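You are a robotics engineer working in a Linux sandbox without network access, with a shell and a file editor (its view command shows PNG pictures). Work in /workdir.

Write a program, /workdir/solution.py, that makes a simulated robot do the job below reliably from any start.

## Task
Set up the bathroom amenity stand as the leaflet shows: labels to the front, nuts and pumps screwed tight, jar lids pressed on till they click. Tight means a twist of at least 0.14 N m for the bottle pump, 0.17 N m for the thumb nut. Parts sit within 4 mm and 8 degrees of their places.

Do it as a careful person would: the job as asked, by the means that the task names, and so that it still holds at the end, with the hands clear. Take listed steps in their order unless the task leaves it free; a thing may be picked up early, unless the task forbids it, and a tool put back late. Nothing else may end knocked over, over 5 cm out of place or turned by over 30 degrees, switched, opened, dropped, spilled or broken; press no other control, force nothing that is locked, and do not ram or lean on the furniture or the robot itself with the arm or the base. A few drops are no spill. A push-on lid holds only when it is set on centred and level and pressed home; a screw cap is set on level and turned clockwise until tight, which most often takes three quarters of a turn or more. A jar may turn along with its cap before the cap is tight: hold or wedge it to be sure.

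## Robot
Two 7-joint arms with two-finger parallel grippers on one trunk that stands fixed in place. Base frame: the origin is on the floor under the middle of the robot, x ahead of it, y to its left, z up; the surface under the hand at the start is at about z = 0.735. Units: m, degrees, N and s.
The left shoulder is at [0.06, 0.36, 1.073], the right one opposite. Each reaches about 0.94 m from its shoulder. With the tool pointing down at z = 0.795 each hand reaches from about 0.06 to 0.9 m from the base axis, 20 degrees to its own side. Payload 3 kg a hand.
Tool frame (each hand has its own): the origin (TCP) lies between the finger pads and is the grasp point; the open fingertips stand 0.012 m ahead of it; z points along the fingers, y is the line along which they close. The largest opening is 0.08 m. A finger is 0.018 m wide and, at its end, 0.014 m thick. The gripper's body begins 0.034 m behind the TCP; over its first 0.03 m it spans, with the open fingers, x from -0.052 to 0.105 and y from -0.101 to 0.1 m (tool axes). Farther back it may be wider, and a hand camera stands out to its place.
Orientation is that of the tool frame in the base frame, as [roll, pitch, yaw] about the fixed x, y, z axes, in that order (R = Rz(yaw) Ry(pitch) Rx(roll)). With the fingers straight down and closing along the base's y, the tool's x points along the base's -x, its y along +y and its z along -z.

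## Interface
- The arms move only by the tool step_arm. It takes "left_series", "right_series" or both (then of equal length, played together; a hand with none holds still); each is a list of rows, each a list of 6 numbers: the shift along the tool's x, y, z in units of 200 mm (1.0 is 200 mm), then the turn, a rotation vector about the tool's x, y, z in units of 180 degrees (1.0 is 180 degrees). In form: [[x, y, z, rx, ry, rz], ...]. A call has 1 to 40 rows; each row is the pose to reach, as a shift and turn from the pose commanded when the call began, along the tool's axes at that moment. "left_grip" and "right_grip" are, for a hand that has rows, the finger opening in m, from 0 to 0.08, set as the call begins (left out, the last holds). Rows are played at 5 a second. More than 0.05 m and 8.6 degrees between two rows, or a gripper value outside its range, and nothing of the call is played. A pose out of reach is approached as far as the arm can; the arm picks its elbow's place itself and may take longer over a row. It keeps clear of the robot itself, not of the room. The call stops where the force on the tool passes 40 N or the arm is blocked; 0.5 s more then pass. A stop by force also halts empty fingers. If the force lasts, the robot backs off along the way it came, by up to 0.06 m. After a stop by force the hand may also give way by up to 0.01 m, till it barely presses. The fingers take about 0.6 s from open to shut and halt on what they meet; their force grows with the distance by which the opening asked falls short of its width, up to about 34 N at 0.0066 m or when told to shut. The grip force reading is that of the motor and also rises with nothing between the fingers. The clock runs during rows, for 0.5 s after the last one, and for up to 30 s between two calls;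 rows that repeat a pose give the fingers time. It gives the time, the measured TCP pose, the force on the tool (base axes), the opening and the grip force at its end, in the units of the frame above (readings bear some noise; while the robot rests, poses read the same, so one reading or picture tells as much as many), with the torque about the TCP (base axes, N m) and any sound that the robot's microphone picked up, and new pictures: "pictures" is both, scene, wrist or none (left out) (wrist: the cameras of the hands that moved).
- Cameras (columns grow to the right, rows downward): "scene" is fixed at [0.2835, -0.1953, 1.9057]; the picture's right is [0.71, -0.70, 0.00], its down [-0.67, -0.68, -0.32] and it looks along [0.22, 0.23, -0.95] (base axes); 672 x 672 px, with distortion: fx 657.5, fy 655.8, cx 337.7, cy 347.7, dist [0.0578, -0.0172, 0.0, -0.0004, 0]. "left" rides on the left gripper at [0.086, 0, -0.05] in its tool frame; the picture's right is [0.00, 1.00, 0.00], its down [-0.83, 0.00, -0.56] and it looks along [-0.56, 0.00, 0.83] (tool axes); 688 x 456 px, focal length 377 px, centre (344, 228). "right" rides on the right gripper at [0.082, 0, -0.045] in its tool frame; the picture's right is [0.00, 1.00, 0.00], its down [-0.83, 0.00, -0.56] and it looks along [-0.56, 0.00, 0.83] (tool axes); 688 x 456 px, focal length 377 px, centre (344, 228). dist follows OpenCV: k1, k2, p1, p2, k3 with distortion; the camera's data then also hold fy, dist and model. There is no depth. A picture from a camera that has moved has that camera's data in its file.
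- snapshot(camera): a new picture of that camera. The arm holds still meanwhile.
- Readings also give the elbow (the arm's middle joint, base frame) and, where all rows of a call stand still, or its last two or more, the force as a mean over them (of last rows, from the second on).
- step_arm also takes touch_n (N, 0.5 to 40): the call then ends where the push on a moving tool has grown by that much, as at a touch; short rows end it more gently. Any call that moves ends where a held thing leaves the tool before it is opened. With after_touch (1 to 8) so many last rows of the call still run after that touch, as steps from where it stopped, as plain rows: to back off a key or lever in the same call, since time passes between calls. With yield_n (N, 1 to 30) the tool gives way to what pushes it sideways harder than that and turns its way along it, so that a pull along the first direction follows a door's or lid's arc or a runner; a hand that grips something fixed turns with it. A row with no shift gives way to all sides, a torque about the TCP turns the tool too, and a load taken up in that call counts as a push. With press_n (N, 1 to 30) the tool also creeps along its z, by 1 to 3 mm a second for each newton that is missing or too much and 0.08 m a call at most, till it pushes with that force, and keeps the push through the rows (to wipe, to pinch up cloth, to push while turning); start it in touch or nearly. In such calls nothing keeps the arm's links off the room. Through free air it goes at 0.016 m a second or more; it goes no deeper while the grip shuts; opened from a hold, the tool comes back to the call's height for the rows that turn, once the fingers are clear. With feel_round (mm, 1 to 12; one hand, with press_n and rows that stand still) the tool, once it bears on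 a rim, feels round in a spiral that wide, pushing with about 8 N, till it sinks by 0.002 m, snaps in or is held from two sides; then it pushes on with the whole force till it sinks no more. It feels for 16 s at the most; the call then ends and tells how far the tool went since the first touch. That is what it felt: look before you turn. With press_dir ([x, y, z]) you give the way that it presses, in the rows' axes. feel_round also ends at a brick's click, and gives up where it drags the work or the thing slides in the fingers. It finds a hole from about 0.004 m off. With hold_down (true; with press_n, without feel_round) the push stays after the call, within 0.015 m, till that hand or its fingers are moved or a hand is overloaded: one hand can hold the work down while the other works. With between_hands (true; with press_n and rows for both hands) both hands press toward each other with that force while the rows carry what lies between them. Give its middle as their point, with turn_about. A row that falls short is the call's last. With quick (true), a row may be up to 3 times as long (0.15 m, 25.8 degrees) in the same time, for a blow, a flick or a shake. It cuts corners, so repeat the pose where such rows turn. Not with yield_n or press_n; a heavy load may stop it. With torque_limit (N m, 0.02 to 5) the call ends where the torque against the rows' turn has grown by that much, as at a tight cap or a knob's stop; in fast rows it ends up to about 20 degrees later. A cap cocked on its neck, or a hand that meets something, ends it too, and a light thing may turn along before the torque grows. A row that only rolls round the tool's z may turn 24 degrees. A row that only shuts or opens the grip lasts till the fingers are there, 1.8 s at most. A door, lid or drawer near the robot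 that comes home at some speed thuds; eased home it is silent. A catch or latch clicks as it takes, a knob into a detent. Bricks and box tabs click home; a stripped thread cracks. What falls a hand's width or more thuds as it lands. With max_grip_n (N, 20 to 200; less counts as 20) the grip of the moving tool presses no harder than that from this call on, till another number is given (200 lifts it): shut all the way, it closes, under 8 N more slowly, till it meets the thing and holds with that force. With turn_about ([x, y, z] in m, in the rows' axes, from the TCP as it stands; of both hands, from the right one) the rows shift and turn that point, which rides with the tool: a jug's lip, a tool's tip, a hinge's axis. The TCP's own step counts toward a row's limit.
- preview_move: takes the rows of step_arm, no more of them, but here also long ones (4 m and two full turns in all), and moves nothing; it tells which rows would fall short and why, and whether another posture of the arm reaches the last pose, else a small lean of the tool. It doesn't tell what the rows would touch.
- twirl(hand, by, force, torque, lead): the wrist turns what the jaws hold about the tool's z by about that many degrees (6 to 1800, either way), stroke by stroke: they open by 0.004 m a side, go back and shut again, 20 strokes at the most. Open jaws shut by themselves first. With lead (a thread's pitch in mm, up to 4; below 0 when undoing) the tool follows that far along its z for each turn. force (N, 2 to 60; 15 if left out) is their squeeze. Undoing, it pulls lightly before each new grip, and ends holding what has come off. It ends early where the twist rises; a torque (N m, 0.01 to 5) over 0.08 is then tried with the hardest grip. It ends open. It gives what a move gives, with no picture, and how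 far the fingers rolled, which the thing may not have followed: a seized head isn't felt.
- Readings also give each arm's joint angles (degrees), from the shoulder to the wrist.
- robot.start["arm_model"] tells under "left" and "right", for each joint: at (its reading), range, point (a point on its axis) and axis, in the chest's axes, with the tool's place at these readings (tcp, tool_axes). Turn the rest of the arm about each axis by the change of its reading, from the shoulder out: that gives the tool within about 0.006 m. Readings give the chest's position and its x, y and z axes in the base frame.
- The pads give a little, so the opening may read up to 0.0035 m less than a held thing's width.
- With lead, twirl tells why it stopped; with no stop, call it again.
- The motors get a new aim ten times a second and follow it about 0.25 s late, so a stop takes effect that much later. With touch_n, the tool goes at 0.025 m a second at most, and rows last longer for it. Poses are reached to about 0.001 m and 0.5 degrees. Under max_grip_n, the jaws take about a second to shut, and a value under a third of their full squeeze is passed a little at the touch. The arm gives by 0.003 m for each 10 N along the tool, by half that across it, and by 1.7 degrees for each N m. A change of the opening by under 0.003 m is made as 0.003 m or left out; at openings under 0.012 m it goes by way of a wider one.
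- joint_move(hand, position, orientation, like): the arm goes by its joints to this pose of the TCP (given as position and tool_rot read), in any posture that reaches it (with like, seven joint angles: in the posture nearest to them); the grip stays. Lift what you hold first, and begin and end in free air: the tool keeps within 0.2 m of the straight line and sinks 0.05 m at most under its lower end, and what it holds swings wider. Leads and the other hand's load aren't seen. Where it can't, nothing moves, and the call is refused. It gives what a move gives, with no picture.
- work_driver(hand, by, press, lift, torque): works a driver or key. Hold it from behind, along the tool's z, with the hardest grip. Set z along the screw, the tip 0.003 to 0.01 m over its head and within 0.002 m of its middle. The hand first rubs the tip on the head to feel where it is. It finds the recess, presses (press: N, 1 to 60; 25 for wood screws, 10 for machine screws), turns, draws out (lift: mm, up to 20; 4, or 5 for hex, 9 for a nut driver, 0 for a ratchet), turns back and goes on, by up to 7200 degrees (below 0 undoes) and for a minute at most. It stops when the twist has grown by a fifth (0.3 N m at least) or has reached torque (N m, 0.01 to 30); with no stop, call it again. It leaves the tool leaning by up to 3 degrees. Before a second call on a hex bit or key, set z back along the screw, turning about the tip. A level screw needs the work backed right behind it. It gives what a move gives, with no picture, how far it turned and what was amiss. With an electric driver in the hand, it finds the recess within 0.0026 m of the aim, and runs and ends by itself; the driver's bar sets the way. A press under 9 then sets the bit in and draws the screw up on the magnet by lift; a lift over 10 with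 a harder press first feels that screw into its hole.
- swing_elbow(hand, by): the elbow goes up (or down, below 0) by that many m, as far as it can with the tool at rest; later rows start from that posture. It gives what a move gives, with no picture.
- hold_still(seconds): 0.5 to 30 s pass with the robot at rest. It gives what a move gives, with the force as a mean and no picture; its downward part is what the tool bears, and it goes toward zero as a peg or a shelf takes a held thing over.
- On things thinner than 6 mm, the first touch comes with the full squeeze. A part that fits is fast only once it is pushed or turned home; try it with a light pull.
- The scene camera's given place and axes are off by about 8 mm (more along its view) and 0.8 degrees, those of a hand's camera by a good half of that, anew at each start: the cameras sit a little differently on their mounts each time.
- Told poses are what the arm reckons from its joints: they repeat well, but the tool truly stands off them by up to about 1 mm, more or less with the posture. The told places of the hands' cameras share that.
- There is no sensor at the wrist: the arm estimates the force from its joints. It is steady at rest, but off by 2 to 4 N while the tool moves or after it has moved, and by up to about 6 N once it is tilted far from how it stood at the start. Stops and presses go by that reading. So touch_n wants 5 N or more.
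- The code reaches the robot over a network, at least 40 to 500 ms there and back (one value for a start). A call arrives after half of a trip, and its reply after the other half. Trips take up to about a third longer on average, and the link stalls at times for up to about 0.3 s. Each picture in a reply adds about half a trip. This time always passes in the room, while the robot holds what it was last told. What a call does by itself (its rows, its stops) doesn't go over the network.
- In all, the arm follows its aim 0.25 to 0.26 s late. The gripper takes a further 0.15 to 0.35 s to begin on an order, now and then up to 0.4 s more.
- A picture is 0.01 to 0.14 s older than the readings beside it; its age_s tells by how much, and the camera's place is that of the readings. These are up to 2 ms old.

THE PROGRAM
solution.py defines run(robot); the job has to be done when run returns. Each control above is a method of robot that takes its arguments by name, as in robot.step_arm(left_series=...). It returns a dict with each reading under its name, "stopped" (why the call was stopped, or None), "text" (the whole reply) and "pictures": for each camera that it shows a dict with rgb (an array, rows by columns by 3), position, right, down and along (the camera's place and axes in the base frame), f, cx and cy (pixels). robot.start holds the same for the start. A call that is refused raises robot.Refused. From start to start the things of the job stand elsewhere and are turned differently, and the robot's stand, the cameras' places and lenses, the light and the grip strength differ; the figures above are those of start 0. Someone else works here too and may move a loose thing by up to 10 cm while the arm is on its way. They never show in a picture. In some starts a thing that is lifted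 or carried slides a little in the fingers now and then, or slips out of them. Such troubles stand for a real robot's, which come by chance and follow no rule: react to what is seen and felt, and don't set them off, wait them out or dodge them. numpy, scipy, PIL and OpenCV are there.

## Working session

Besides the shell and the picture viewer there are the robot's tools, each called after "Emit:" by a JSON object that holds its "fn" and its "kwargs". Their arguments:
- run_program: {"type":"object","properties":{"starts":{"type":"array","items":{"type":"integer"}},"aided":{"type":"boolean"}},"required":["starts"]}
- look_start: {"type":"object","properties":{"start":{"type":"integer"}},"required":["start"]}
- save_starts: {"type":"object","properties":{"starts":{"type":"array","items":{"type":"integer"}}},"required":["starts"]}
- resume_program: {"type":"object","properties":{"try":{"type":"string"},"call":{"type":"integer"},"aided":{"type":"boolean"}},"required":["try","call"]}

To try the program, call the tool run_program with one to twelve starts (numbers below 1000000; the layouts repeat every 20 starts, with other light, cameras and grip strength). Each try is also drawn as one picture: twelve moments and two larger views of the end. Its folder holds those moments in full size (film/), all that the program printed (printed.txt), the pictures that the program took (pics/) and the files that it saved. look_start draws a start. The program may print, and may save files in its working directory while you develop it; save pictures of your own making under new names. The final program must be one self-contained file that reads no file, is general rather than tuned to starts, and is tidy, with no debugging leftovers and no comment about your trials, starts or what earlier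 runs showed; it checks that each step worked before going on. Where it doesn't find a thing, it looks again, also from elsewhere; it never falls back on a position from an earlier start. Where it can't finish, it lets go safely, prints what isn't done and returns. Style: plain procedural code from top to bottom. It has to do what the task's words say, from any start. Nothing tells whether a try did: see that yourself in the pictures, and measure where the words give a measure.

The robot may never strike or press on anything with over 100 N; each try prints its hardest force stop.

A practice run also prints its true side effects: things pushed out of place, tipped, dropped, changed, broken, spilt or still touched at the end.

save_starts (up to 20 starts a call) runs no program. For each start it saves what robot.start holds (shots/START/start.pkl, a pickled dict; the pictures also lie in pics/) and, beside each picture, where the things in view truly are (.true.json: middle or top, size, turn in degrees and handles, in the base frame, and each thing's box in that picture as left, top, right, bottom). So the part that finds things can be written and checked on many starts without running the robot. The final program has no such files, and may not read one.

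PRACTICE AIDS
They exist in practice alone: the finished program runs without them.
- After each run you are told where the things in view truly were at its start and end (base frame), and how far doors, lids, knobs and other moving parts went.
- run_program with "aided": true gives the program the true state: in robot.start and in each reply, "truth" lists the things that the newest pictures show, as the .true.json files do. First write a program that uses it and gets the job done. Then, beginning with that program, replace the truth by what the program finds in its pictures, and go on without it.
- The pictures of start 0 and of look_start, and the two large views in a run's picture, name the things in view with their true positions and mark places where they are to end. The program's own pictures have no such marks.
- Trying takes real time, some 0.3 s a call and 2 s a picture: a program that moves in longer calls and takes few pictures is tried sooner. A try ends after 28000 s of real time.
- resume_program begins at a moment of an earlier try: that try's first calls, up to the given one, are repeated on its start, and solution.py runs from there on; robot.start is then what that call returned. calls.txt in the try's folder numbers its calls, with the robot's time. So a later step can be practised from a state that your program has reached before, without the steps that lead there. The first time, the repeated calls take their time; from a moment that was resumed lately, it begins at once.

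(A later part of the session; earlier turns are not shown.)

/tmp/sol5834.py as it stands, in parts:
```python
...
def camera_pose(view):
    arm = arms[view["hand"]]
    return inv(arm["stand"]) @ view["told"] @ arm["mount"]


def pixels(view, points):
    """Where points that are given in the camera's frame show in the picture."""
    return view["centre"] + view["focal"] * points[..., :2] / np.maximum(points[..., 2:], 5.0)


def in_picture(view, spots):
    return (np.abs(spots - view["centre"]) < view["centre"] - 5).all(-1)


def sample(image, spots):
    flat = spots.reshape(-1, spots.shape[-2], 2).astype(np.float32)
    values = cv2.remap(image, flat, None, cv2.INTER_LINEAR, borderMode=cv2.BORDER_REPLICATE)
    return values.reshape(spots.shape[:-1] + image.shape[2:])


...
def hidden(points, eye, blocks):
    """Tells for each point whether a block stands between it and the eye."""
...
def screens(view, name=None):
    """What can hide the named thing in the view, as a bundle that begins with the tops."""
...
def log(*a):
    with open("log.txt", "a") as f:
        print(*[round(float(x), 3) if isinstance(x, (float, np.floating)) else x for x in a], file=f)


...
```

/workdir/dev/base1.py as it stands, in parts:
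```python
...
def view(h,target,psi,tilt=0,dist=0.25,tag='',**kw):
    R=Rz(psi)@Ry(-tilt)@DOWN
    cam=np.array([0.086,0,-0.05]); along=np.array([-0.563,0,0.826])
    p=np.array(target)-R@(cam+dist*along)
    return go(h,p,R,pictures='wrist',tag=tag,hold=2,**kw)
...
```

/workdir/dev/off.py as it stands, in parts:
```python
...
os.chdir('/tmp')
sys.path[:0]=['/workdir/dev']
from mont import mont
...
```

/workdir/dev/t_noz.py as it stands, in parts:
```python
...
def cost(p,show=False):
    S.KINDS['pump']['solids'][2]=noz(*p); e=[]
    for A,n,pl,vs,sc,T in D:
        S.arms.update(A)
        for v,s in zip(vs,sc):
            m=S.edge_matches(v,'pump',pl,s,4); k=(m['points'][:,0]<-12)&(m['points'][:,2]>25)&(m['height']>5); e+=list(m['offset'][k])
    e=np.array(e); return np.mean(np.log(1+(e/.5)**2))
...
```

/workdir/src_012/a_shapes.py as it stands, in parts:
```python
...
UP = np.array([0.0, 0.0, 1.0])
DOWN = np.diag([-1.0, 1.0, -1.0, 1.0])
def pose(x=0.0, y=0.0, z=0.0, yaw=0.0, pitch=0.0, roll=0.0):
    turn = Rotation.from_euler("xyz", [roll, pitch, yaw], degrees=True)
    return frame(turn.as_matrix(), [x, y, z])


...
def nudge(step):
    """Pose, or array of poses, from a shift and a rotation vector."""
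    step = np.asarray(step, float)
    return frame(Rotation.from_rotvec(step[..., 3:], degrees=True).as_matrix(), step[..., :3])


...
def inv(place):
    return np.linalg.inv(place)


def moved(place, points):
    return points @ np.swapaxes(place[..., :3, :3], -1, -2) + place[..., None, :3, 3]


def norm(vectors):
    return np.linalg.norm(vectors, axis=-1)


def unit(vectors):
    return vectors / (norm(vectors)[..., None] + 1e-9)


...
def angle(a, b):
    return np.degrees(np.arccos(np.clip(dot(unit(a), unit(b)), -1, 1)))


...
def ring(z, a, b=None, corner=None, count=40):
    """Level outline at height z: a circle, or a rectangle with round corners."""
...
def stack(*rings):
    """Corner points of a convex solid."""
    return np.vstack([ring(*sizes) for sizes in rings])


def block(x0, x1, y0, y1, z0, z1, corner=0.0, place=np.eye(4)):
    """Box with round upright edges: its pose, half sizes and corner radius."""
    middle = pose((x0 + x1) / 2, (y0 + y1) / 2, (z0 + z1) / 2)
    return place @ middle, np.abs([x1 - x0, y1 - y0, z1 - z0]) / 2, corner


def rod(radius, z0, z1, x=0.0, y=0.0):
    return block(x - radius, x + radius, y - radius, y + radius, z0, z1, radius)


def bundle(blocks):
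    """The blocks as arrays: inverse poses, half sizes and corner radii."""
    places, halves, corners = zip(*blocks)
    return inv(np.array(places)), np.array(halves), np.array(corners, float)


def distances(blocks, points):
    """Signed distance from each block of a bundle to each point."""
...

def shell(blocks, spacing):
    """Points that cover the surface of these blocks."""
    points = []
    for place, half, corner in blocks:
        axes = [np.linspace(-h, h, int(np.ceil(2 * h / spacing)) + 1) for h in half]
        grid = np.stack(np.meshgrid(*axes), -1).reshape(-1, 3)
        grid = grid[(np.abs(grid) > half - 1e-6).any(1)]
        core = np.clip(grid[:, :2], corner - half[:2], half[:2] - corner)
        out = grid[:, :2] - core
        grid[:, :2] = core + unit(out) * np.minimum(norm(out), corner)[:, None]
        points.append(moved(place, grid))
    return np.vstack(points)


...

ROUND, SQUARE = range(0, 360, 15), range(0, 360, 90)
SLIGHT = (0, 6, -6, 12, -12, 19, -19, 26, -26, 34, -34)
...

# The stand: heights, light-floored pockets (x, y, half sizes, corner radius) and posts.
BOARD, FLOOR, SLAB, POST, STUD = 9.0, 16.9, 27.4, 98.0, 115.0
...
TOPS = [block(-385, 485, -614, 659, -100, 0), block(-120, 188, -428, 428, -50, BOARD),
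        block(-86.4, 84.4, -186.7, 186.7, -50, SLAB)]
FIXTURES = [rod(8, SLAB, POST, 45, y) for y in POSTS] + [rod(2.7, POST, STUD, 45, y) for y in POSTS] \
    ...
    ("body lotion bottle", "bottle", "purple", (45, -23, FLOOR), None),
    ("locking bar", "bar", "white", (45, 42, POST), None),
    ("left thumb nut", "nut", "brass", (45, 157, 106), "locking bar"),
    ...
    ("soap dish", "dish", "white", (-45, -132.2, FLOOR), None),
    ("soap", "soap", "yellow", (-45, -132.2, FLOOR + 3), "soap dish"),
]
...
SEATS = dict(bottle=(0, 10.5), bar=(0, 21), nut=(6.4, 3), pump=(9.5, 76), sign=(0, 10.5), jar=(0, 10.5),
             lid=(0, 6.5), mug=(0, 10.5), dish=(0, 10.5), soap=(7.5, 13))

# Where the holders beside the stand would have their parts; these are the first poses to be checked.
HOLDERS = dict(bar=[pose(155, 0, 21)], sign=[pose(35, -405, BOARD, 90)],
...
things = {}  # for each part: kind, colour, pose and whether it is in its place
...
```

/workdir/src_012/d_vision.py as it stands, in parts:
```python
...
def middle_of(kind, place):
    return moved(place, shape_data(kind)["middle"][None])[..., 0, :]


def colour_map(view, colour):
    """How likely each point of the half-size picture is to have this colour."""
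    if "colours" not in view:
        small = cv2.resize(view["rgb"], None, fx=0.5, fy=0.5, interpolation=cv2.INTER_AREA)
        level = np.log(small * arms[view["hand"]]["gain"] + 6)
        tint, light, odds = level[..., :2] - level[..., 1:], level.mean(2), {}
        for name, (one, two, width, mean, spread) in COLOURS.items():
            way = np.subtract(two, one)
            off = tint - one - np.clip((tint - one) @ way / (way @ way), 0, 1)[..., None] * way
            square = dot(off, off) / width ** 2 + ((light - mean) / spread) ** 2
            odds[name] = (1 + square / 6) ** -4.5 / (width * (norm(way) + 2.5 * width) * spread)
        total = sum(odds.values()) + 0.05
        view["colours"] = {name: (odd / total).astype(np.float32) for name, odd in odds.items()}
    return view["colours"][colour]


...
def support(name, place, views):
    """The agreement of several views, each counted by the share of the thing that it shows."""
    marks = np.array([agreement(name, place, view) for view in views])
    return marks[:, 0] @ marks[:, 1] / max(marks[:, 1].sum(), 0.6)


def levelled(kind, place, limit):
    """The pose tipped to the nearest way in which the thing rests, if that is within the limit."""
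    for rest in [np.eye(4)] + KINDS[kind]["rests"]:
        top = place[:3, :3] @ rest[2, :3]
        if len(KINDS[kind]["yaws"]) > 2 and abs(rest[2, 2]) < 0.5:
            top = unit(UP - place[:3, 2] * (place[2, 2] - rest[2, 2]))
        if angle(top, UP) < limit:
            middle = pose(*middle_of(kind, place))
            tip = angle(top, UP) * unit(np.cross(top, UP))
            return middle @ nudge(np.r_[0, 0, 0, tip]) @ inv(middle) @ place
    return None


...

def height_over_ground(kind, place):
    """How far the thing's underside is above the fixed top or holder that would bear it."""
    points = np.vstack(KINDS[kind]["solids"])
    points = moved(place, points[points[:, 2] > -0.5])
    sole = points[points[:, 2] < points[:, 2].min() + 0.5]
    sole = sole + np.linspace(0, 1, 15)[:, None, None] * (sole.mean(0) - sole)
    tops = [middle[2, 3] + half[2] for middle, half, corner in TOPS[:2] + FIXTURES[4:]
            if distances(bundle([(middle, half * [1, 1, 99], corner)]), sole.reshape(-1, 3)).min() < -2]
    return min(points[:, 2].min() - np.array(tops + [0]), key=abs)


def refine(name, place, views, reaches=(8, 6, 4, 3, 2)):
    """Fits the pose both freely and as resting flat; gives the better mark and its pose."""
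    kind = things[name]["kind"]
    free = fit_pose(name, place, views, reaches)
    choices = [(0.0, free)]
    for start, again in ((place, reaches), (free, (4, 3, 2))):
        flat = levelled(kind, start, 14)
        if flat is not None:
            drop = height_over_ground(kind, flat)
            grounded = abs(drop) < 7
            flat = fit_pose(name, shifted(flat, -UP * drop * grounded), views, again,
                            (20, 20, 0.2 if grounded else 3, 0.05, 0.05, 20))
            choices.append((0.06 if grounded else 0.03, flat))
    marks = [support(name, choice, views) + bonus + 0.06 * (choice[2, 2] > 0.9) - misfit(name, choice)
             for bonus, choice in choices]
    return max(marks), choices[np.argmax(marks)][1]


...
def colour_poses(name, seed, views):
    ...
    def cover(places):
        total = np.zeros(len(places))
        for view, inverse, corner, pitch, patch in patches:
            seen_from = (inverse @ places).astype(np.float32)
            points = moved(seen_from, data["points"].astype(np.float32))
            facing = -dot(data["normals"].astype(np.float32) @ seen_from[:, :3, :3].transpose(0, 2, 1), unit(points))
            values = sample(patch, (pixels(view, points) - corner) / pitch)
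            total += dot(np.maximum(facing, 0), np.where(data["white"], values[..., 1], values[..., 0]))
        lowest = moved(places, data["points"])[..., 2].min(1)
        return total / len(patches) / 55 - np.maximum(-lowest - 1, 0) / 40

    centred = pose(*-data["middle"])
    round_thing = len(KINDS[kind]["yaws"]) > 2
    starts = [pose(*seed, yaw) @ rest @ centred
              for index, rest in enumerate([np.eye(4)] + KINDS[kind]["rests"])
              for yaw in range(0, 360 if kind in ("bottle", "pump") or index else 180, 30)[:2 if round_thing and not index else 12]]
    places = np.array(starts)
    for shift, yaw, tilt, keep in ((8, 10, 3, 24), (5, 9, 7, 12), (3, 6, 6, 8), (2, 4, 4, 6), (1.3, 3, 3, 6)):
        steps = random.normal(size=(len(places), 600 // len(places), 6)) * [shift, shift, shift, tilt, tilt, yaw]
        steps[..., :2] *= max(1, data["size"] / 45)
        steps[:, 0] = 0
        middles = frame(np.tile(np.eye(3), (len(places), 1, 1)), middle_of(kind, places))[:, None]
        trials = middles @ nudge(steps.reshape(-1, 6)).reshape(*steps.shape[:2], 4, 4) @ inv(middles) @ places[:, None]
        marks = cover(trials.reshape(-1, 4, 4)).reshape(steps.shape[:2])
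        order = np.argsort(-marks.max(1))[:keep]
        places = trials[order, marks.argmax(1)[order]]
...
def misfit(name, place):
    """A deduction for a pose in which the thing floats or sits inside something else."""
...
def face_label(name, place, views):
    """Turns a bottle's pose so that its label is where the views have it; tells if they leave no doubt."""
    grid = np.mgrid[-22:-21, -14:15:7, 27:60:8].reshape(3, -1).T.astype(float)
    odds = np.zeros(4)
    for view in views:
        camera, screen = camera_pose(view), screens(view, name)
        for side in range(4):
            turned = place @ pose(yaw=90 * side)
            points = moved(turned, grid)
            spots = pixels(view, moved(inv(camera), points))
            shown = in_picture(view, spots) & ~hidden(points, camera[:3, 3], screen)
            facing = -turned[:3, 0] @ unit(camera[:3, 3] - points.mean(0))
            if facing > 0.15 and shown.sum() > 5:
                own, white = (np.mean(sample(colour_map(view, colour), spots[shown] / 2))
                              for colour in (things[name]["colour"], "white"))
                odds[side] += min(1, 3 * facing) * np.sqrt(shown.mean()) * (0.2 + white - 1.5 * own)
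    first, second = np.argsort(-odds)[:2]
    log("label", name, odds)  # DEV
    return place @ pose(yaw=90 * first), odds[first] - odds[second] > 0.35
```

```bash
cd /workdir; grep -h "^press\|offset.*lid\|lowered.*lid" runs/012_start154/log.txt runs/012_start104/log.txt | cut -c1-100 | head -30; python3 - <<'E'
import sys; sys.path.insert(0,'/workdir/dev'); from ed import *
s=open('/workdir/src/a_shapes.py').read()
i=s.index('ROUND, SQUARE ='); j=s.index('# The stand: heights')
new='''def patch(xs, ys, zs):
    """All points that have one each of these coordinates."""
    return np.stack(np.meshgrid(xs, ys, zs), -1).reshape(-1, 3).astype(float)


ROUND, SQUARE = range(0, 360, 15), range(0, 360, 90)
SLIGHT = (0, 6, -6, 12, -12, 19, -19, 26, -26, 34, -34)
SLANT = SLIGHT + (45, -45, 56, -56, 68, -68)
STEEP = SLANT + (79, -79, 90, -90, 101, -101, 112, -112)
BELOW = [180 + lean for lean in SLANT]
LABEL = np.array([[-22, -17.1, 23], [-22, 17.1, 23], [-22, 17.1, 62.7], [-22, -17.1, 62.7]])
CARD = np.array([[0, -27.5, 0], [0, 27.5, 0], [0, 27.5, 74], [0, -27.5, 74]])
AHEAD = np.array([1.0, 0.0, 0.0])
ON_ITS_SIDE = [pose(pitch=90) @ pose(yaw=yaw) for yaw in SQUARE]
ON_ITS_HEAD = [pose(pitch=180)]

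# solids: convex pieces of the outline; lines: sharp edges, with the way they face; blocks: the room
# that the thing takes; yaws: turns about its axis that leave its place the same; rests: ways to lie;
# settle: the tilt from which it safely drops on to its foot.
KINDS = {
    "bottle": dict(
        solids=[stack((0, 20, 20, 3), (2.5, 22, 22, 4.8), (76.6, 21.9, 21.9, 4.8), (79, 19, 19, 3.8)),
                stack((79, 10.7), (101, 10.7), (102, 10))],
        lines=[(ring(102, 7.7), UP), (LABEL, -AHEAD)],
        blocks=[block(-22, 22, -22, 22, 0, 79, 4.8), rod(10.7, 79, 102)],
        grips=grips(21.4, [95], ROUND, SLANT)
        + grips(44, [48, 60, 35, 72, 22], SQUARE, STEEP, 0.3, (0, 10, 18)),
        yaws=[0], rests=ON_ITS_SIDE, settle=7),
    "bar": dict(
        solids=[stack((0, 19, 130, 0, 4), (8, 19, 130, 0, 4))],
        lines=[(ring(8, 12.4) + [0, y, 0], UP) for y in (-65, 0, 65)]
        + [(ring(8, 3.7, count=16) + [0, y, 0], UP) for y in (-115, 115)],
        blocks=[block(-19, 19, -130, 130, 0, 8)],
        grips=grips(38, [13.7, 9], (90, 270), (0,))
        + grips(38, [14.7, 9], (90, 270), SLIGHT[1:], 0.3, spots=((0, 0), (0, 20), (0, -20))),
        yaws=[0, 180], rests=[], settle=14),
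    "nut": dict(
        solids=[stack((0, 11), (1, 11.9), (11, 11.9), (17, 10.4))],
        lines=[(ring(17, 10.4), UP)],
        blocks=[rod(11.8, 0, 17)],
        grips=grips(23, [14.5], ROUND, SLIGHT) + grips(23, [12], ROUND, STEEP, 0.2, (3, 6))
        + grips(23, [4], ROUND, BELOW, 0.2, (2, 6)),
        yaws=ROUND, rests=ON_ITS_SIDE[:1] + ON_ITS_HEAD, settle=24),
    "pump": dict(
        solids=[stack((0, 15), (15.5, 14.8), (19, 12.5)), stack((23, 10.7), (36, 10.7), (37, 9.8)),
                moved(pose(z=33.05, pitch=-90), stack((5, 2.65, 3.2, 1.8, 16), (24.4, 2.65, 3.2, 1.8, 16))),
                stack((-73, 2.5, 2.5, 2.5, 12), (0, 2.5, 2.5, 2.5, 12))],
        lines=[],
        blocks=[rod(15, 0, 17), rod(11, 17, 37), block(-24.5, 0, -3.2, 3.2, 30.5, 36), rod(2.5, -73, 0)],
        grips=grips(30, [15, 17.5], [yaw for yaw in ROUND if abs(yaw % 180 - 90) > 40], SLIGHT)
        + grips(30, [12, 15], ROUND, STEEP[9:], 0.2, (2, 5)),
        yaws=[0], rests=ON_ITS_SIDE, settle=0),
    "sign": dict(
        solids=[stack((0, 2.4, 27.5, 0, 4), (74, 2.4, 27.5, 0, 4))],
        lines=[(CARD + 2.4 * way, way) for way in (AHEAD, -AHEAD)],
        blocks=[block(-2.4, 2.4, -27.5, 27.5, 0, 74)],
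        grips=grips(4.8, [68], (90, 270), SLIGHT)
        + grips(55, [62, 50], (0, 180), STEEP, 1.0, (0, 11, 13.5, 16, 19)),
        yaws=[0, 180], rests=ON_ITS_SIDE[:1], settle=0),
    "jar": dict(
        solids=[stack((0, 21), (1.2, 22), (52, 22.1))],
        lines=[(ring(52, 18.8), UP), (ring(52, 22.1), UP)],
        blocks=[rod(22, 0, 52)],
        grips=grips(44, [44, 50, 30], ROUND, STEEP) + grips(44, [22, 10], ROUND, BELOW),
        yaws=ROUND, rests=ON_ITS_SIDE[:1] + ON_ITS_HEAD, settle=14),
    "lid": dict(
        solids=[stack((6.5, 22.4), (17, 22.4), (17.4, 22.1)), stack((0, 18.3), (6.5, 18.3))],
        lines=[(ring(17.4, 22.1), UP), (ring(0, 18.3), -UP)],
        blocks=[rod(22.5, 6.5, 17.5), rod(18.3, 0, 6.5)],
        grips=grips(44.5, [19], ROUND, SLANT) + grips(44.5, [3.5, 1], ROUND, BELOW),
        yaws=ROUND, rests=ON_ITS_SIDE[:1] + ON_ITS_HEAD, settle=24),
    "mug": dict(
        solids=[stack((0, 24.9), (1.5, 25.9), (78, 28.6))],
        lines=[(ring(78, 25.3), UP), (ring(78, 28.6), UP)],
        blocks=[rod(27.3, 0, 39), rod(28.6, 39, 78)],
        grips=grips(57, [70, 77], ROUND, SLANT) + grips(55.5, [52, 38], ROUND, STEEP, 0.3, (0, 8))
        + grips(54.5, [26, 14], ROUND, BELOW, 0, (0, 8)),
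        yaws=ROUND, rests=[pose(pitch=88)] + ON_ITS_HEAD, settle=14),
    "dish": dict(
        solids=[stack((0, 25.2, 36.5, 4.4), (1.5, 26.4, 37.7, 5.4), (24, 26.8, 38.1, 5.4))],
        lines=[(ring(24, 23.7, 35, 2.4), UP), (ring(24, 26.7, 38, 5.4), UP)],
        blocks=[block(-26.7, 26.7, -38, 38, 0, 8, 5.4), block(-26.7, -23.7, -35, 35, 8, 24),
                block(23.7, 26.7, -35, 35, 8, 24), block(-24, 24, -38, -35, 8, 24),
                block(-24, 24, 35, 38, 8, 24)],
        grips=grips(53.4, [24.5, 18], (90, 270), SLANT) + grips(53.4, [6, 0], (90, 270), BELOW)
        + grips(3, [24.5], (90, 270), SLIGHT, 0.3, spots=((-25.2, 0), (25.2, 0)))
        + grips(3, [25], (0, 180), SLANT, 1.0, spots=((0, -36.5), (0, 36.5))),
        yaws=[0, 180], rests=ON_ITS_SIDE[:2] + ON_ITS_HEAD, settle=24),
    "soap": dict(
        solids=[stack(*[(z, 18 - cut, 28 - cut, 7.7 - cut)
                        for rise, cut in ((6.7, 0), (3.5, 0.8), (1.1, 3.1), (0, 6.5))
                        for z in (rise, 26 - rise)])],
        lines=[],
        blocks=[block(-18, 18, -28, 28, 0, 26, 7.7)],
        grips=grips(56, [24.5], (0, 180), SLIGHT[:5]) + grips(56, [18], (0, 180), STEEP, 0.3, (0, 6))
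        + grips(36, [18], (90, 270), STEEP, 0.3, (0, 6)),
        yaws=[0, 180], rests=ON_ITS_SIDE[:2], settle=24),
}

# What tells a thing's foot from its top: light points, dark points and the way they face.
PRINTS = dict(nut=[(ring(0, 7.5, count=12), ring(0, 1.2, count=6), -UP)],
              sign=[(patch(2.4 * way[0], range(-10, 11, 2), (61, 62.5, 64)),
                     patch(2.4 * way[0], range(-10, 11, 2), (11.5, 13)), way) for way in (AHEAD, -AHEAD)])

'''
s=s[:i]+new+s[j:]
open('/workdir/src/a_shapes.py','w').write(s)
fn('a','grips','''
def grips(width, heights, yaws, leans, cost=0.0, backs=(0,), spots=((0, 0),)):
    """Ways to hold a thing: the tool's pose in the thing's frame, the width there and a cost."""
    return [(pose(*spot, z, yaw, lean) @ DOWN @ pose(z=-back), width, cost + 0.15 * rank + back / 20)
            for rank, (spot, z) in enumerate((spot, z) for spot in spots for z in heights)
            for yaw in yaws for lean in leans for back in backs]
''')
sub('a','(-45, -132.2, FLOOR + 3), "soap dish")','(-45, -132.2, FLOOR + 8.2), "soap dish")')
sub('a','soap=(7.5, 13))','soap=(5.3, 13))')
sub('a','"bar", "white"','"bar", "metal"')
sub('a','''        axes = [np.linspace(-h, h, int(np.ceil(2 * h / spacing)) + 1) for h in half]
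        grid = np.stack(np.meshgrid(*axes), -1).reshape(-1, 3)
''','''        grid = patch(*(np.linspace(-h, h, int(np.ceil(2 * h / spacing)) + 1) for h in half))
''')
# move patch before shell
s=open('/workdir/src/a_shapes.py').read()
p=s[s.index('def patch('):s.index('ROUND, SQUARE =')]; s=s.replace(p,''); s=s.replace('def shell(',p+'def shell('); open('/workdir/src/a_shapes.py','w').write(s)

# ---- vision
sub('d','''        view["colours"] = {name: (odd / total).astype(np.float32) for name, odd in odds.items()}
''','''        odds["metal"] = odds["white"] + odds["slate"] + odds["black"]
        view["colours"] = {name: (odd / total).astype(np.float32) for name, odd in odds.items()}
''')
fn('d','levelled','''
def is_round(kind):
    return len(KINDS[kind]["yaws"]) > 2


def tipped(up):
    """The least turn that makes this direction point up."""
    axis = np.cross(up, UP) + [0, 1e-6, 0]
    return nudge(np.r_[0, 0, 0, angle(up, UP) * axis / norm(axis)])


def levelled(kind, place, limit):
    """The pose tipped to the nearest way in which the thing rests, if that is within the limit."""
    place = unspun(kind, place)
    top = max((place[:3, :3] @ way[2, :3] for way in [np.eye(4)] + KINDS[kind]["rests"]), key=lambda up: up[2])
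    middle = pose(*middle_of(kind, place))
    return middle @ tipped(top) @ inv(middle) @ place if angle(top, UP) < limit else None


def unspun(kind, place):
    """The pose of a round thing, turned about its own axis till its y axis is level."""
    if not is_round(kind) or abs(place[2, 2]) > 0.999:
        return place
    return place @ pose(yaw=np.degrees(np.arctan2(-place[2, 1], -place[2, 0])))
''')
fn('d','height_over_ground','''
def height_over_ground(name, place):
    """How far the thing's underside is above the seat, top or holder that would bear it."""
    kind, way = things[name]["kind"], (place - things[name]["goal"])[:3, 3]
    if kind not in CAPS and norm(way[:2]) < 5 and place[2, 2] > 0.9:
        return way[2]
    points = np.vstack(KINDS[kind]["solids"])
    points = moved(place, points[points[:, 2] > -0.5])
    level = points[:, 2].min()
    sole = points[points[:, 2] < level + 0.5]
    sole = (sole + np.linspace(0, 1, 15)[:, None, None] * (sole.mean(0) - sole)).reshape(-1, 3)
    tops = [middle[2, 3] + half[2] for middle, half, corner in TOPS + FIXTURES[4:]
            if distances(bundle([(middle, half * [1, 1, 99], corner)]), sole).min() < -2]
    return level - max([top for top in tops if top < level + 12], default=0)
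''')
sub('d','drop = height_over_ground(kind, flat)','drop = height_over_ground(name, flat)')
sub('d','''    marks = [support(name, choice, views) + bonus + 0.06 * (choice[2, 2] > 0.9) - misfit(name, choice)
             for bonus, choice in choices]
    return max(marks), choices[np.argmax(marks)][1]''','''    marks = [support(name, choice, views) + bonus + 0.06 * round(choice[2, 2]) - misfit(name, choice)
             for bonus, choice in choices]
    return max(marks), unspun(kind, choices[np.argmax(marks)][1])''')
sub('d','''    centred = pose(*-data["middle"])
    round_thing = len(KINDS[kind]["yaws"]) > 2
    starts = [pose(*seed, yaw) @ rest @ centred
              for index, rest in enumerate([np.eye(4)] + KINDS[kind]["rests"])
              for yaw in range(0, 360 if kind in ("bottle", "pump") or index else 180, 30)[:2 if round_thing and not index else 12]]
    places = np.array(starts)
''','''    standing = [pose(yaw=yaw) for yaw in range(0, max(360 // len(KINDS[kind]["yaws"]), 60), 30)]
    lying = [pose(yaw=yaw) @ way for way in KINDS[kind]["rests"] if way[2, 2] > -0.5 for yaw in ROUND[::2]]
    places = pose(*seed) @ np.array(standing + lying) @ pose(*-data["middle"])
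''')
sub('d','''        lowest = moved(places, data["points"])[..., 2].min(1)
        return total / len(patches) / 55 - np.maximum(-lowest - 1, 0) / 40''','''        sunk = -moved(places, data["points"])[..., 2].min(1)
        return total / len(patches) / 55 - np.maximum(sunk - 1, 0) / 40''')
sub('d','grid = np.mgrid[-22:-21, -14:15:7, 27:60:8].reshape(3, -1).T.astype(float)\n    odds = np.zeros(4)','grid, odds = patch(-22, range(-14, 15, 7), range(27, 60, 8)), np.zeros(4)')
open('/workdir/src/d_vision.py','a').write('''
def print_shown(kind, place, view, screen):
    """How clearly the view shows the thing's hole or lettering where this pose has it."""
    camera, total = camera_pose(view), 0.0
    for light, dark, facing in PRINTS.get(kind, []):
        points = moved(place, np.vstack([light, dark]))
        spots = pixels(view, moved(inv(camera), points))
        shown = in_picture(view, spots) & ~hidden(points, camera[:3, 3], screen)
        reds = sample(view["rgb"], spots)[:, 0] + 6
        contrast = np.clip(np.log(reds[:len(light)].mean() / reds[len(light):].mean()), 0, 0.8) - 0.35
        square = (place[:3, :3] @ facing) @ unit(camera[:3, 3] - points.mean(0))
        total += np.clip(3 * square - 0.6, 0, 1) * (shown.mean() > 0.9) * contrast
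    return total


def right_way_up(name, place, views):
    """The pose, or that with top and foot swapped, as the views have it; tells if they leave no doubt."""
    kind = things[name]["kind"]
    twin = place @ pose(z=np.vstack(KINDS[kind]["solids"])[:, 2].max(), roll=180)
    choices = [refine(name, start, views) for start in (place, twin)]
    odds = [mark + sum(print_shown(kind, choice, view, screens(view, name)) for view in views)
            for mark, choice in choices]
    log("way up", name, [round(mark, 2) for mark, _ in choices], np.array(odds))  # DEV
    return choices[np.argmax(odds)][1], abs(odds[0] - odds[1]) > 0.2


def turned_right(name, place, views):
    """Settles the turns that hardly change a thing's outline; tells if the views leave no doubt."""
    kind = things[name]["kind"]
    if kind == "bottle":
        return face_label(name, place, views)
    if kind == "pump":
        turns = [place @ pose(yaw=yaw) for yaw in range(0, 360, 9)]
        return refine(name, max(turns, key=lambda turned: support(name, turned, views)), views)[1], True
    if kind not in ("bar", "soap") and (things[name]["fell"] or place[2, 2] < 0.7):
        return right_way_up(name, place, views)
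    return place, True

''')
sub('a','''# Where the holders''','''CAPS = ("nut", "pump", "lid")

# Where the holders''')
sub('a','soap=(5.3, 13))\n\nCAPS','soap=(5.3, 13))\nCAPS')
E
tail -5 src/d_vision.py | cat -A | cut -c1-60; grep -n "^def print_shown" -B4 src/d_vision.py
```

```text
offset blue jar's lid 243.541 -53.379 0.004
lowered blue jar's lid 0.298
offset blue jar's lid 1.296 1.063 0.005
press 14 91.916  snap
press 22 91.916  snap
offset blue jar's lid 1.405 -0.122 0.007
offset pink jar's lid 270.436 -53.447 0.004
lowered pink jar's lid 0.071
offset pink jar's lid 0.873 0.804 2.489
press 14 93.296  snap
press 22 93.296  snap
offset pink jar's lid 1.024 0.557 2.12
offset blue jar's lid 257.903 -53.278 0.005
lowered blue jar's lid 0.488
offset blue jar's lid 1.438 1.342 0.004
press 14 93.659  snap
press 22 93.658  snap
offset blue jar's lid 1.226 1.057 0.005
offset pink jar's lid 271.008 -53.304 0.004
lowered pink jar's lid 0.811
offset pink jar's lid 0.901 0.686 2.135
press 14 93.733  snap
press 22 93.733  snap
offset pink jar's lid 0.815 1.327 0.005
        return refine(name, max(turns, key=lambda turned: su
    if kind not in ("bar", "soap") and (things[name]["fell"]
        return right_way_up(name, place, views)$
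    return place, True$
$
366-    return place @ pose(yaw=90 * first), odds[first] - odds[second] > 0.35
367-
368-
369-
370:def print_shown(kind, place, view, screen):
```

```bash
cd /workdir; ls; ls src dev; wc -l src/*
```

```text
__pycache__
dev
pics
runs
shots
solution.py
src
src_012
start0
dev:
allplan.sh
base0.py
base1.py
cal0.py
cal14.pkl
ed.py
fake.py
lg.sh
mont.py
names.py
off.py
ortho.py
shape0.py
side.py
t_cal.py
t_cal2.py
t_crop.py
t_det.py
t_elbow.py
t_flow.py
t_hook.py
t_leaf.py
t_niche.py
t_noz.py
t_plan.py
t_post.py
t_see.py
t_shape.py
t_why.py
t_world.py
world0.pkl
world1.pkl
world10.pkl
world11.pkl
world13.pkl
world15.pkl
world16.pkl
world17.pkl
world19.pkl
world2.pkl
world3.pkl
world5.pkl
world6.pkl
world7.pkl
world8.pkl

src:
a_shapes.py
b_arm.py
build.sh
c_camera.py
d_vision.py
dev.sh
e_plan.py
f_parts.py
g_hands.py
h_main.py
z_dev.py
  289 src/a_shapes.py
  282 src/b_arm.py
    6 src/build.sh
  271 src/c_camera.py
  406 src/d_vision.py
    2 src/dev.sh
  169 src/e_plan.py
  145 src/f_parts.py
  268 src/g_hands.py
   77 src/h_main.py
   67 src/z_dev.py
 1982 total
```

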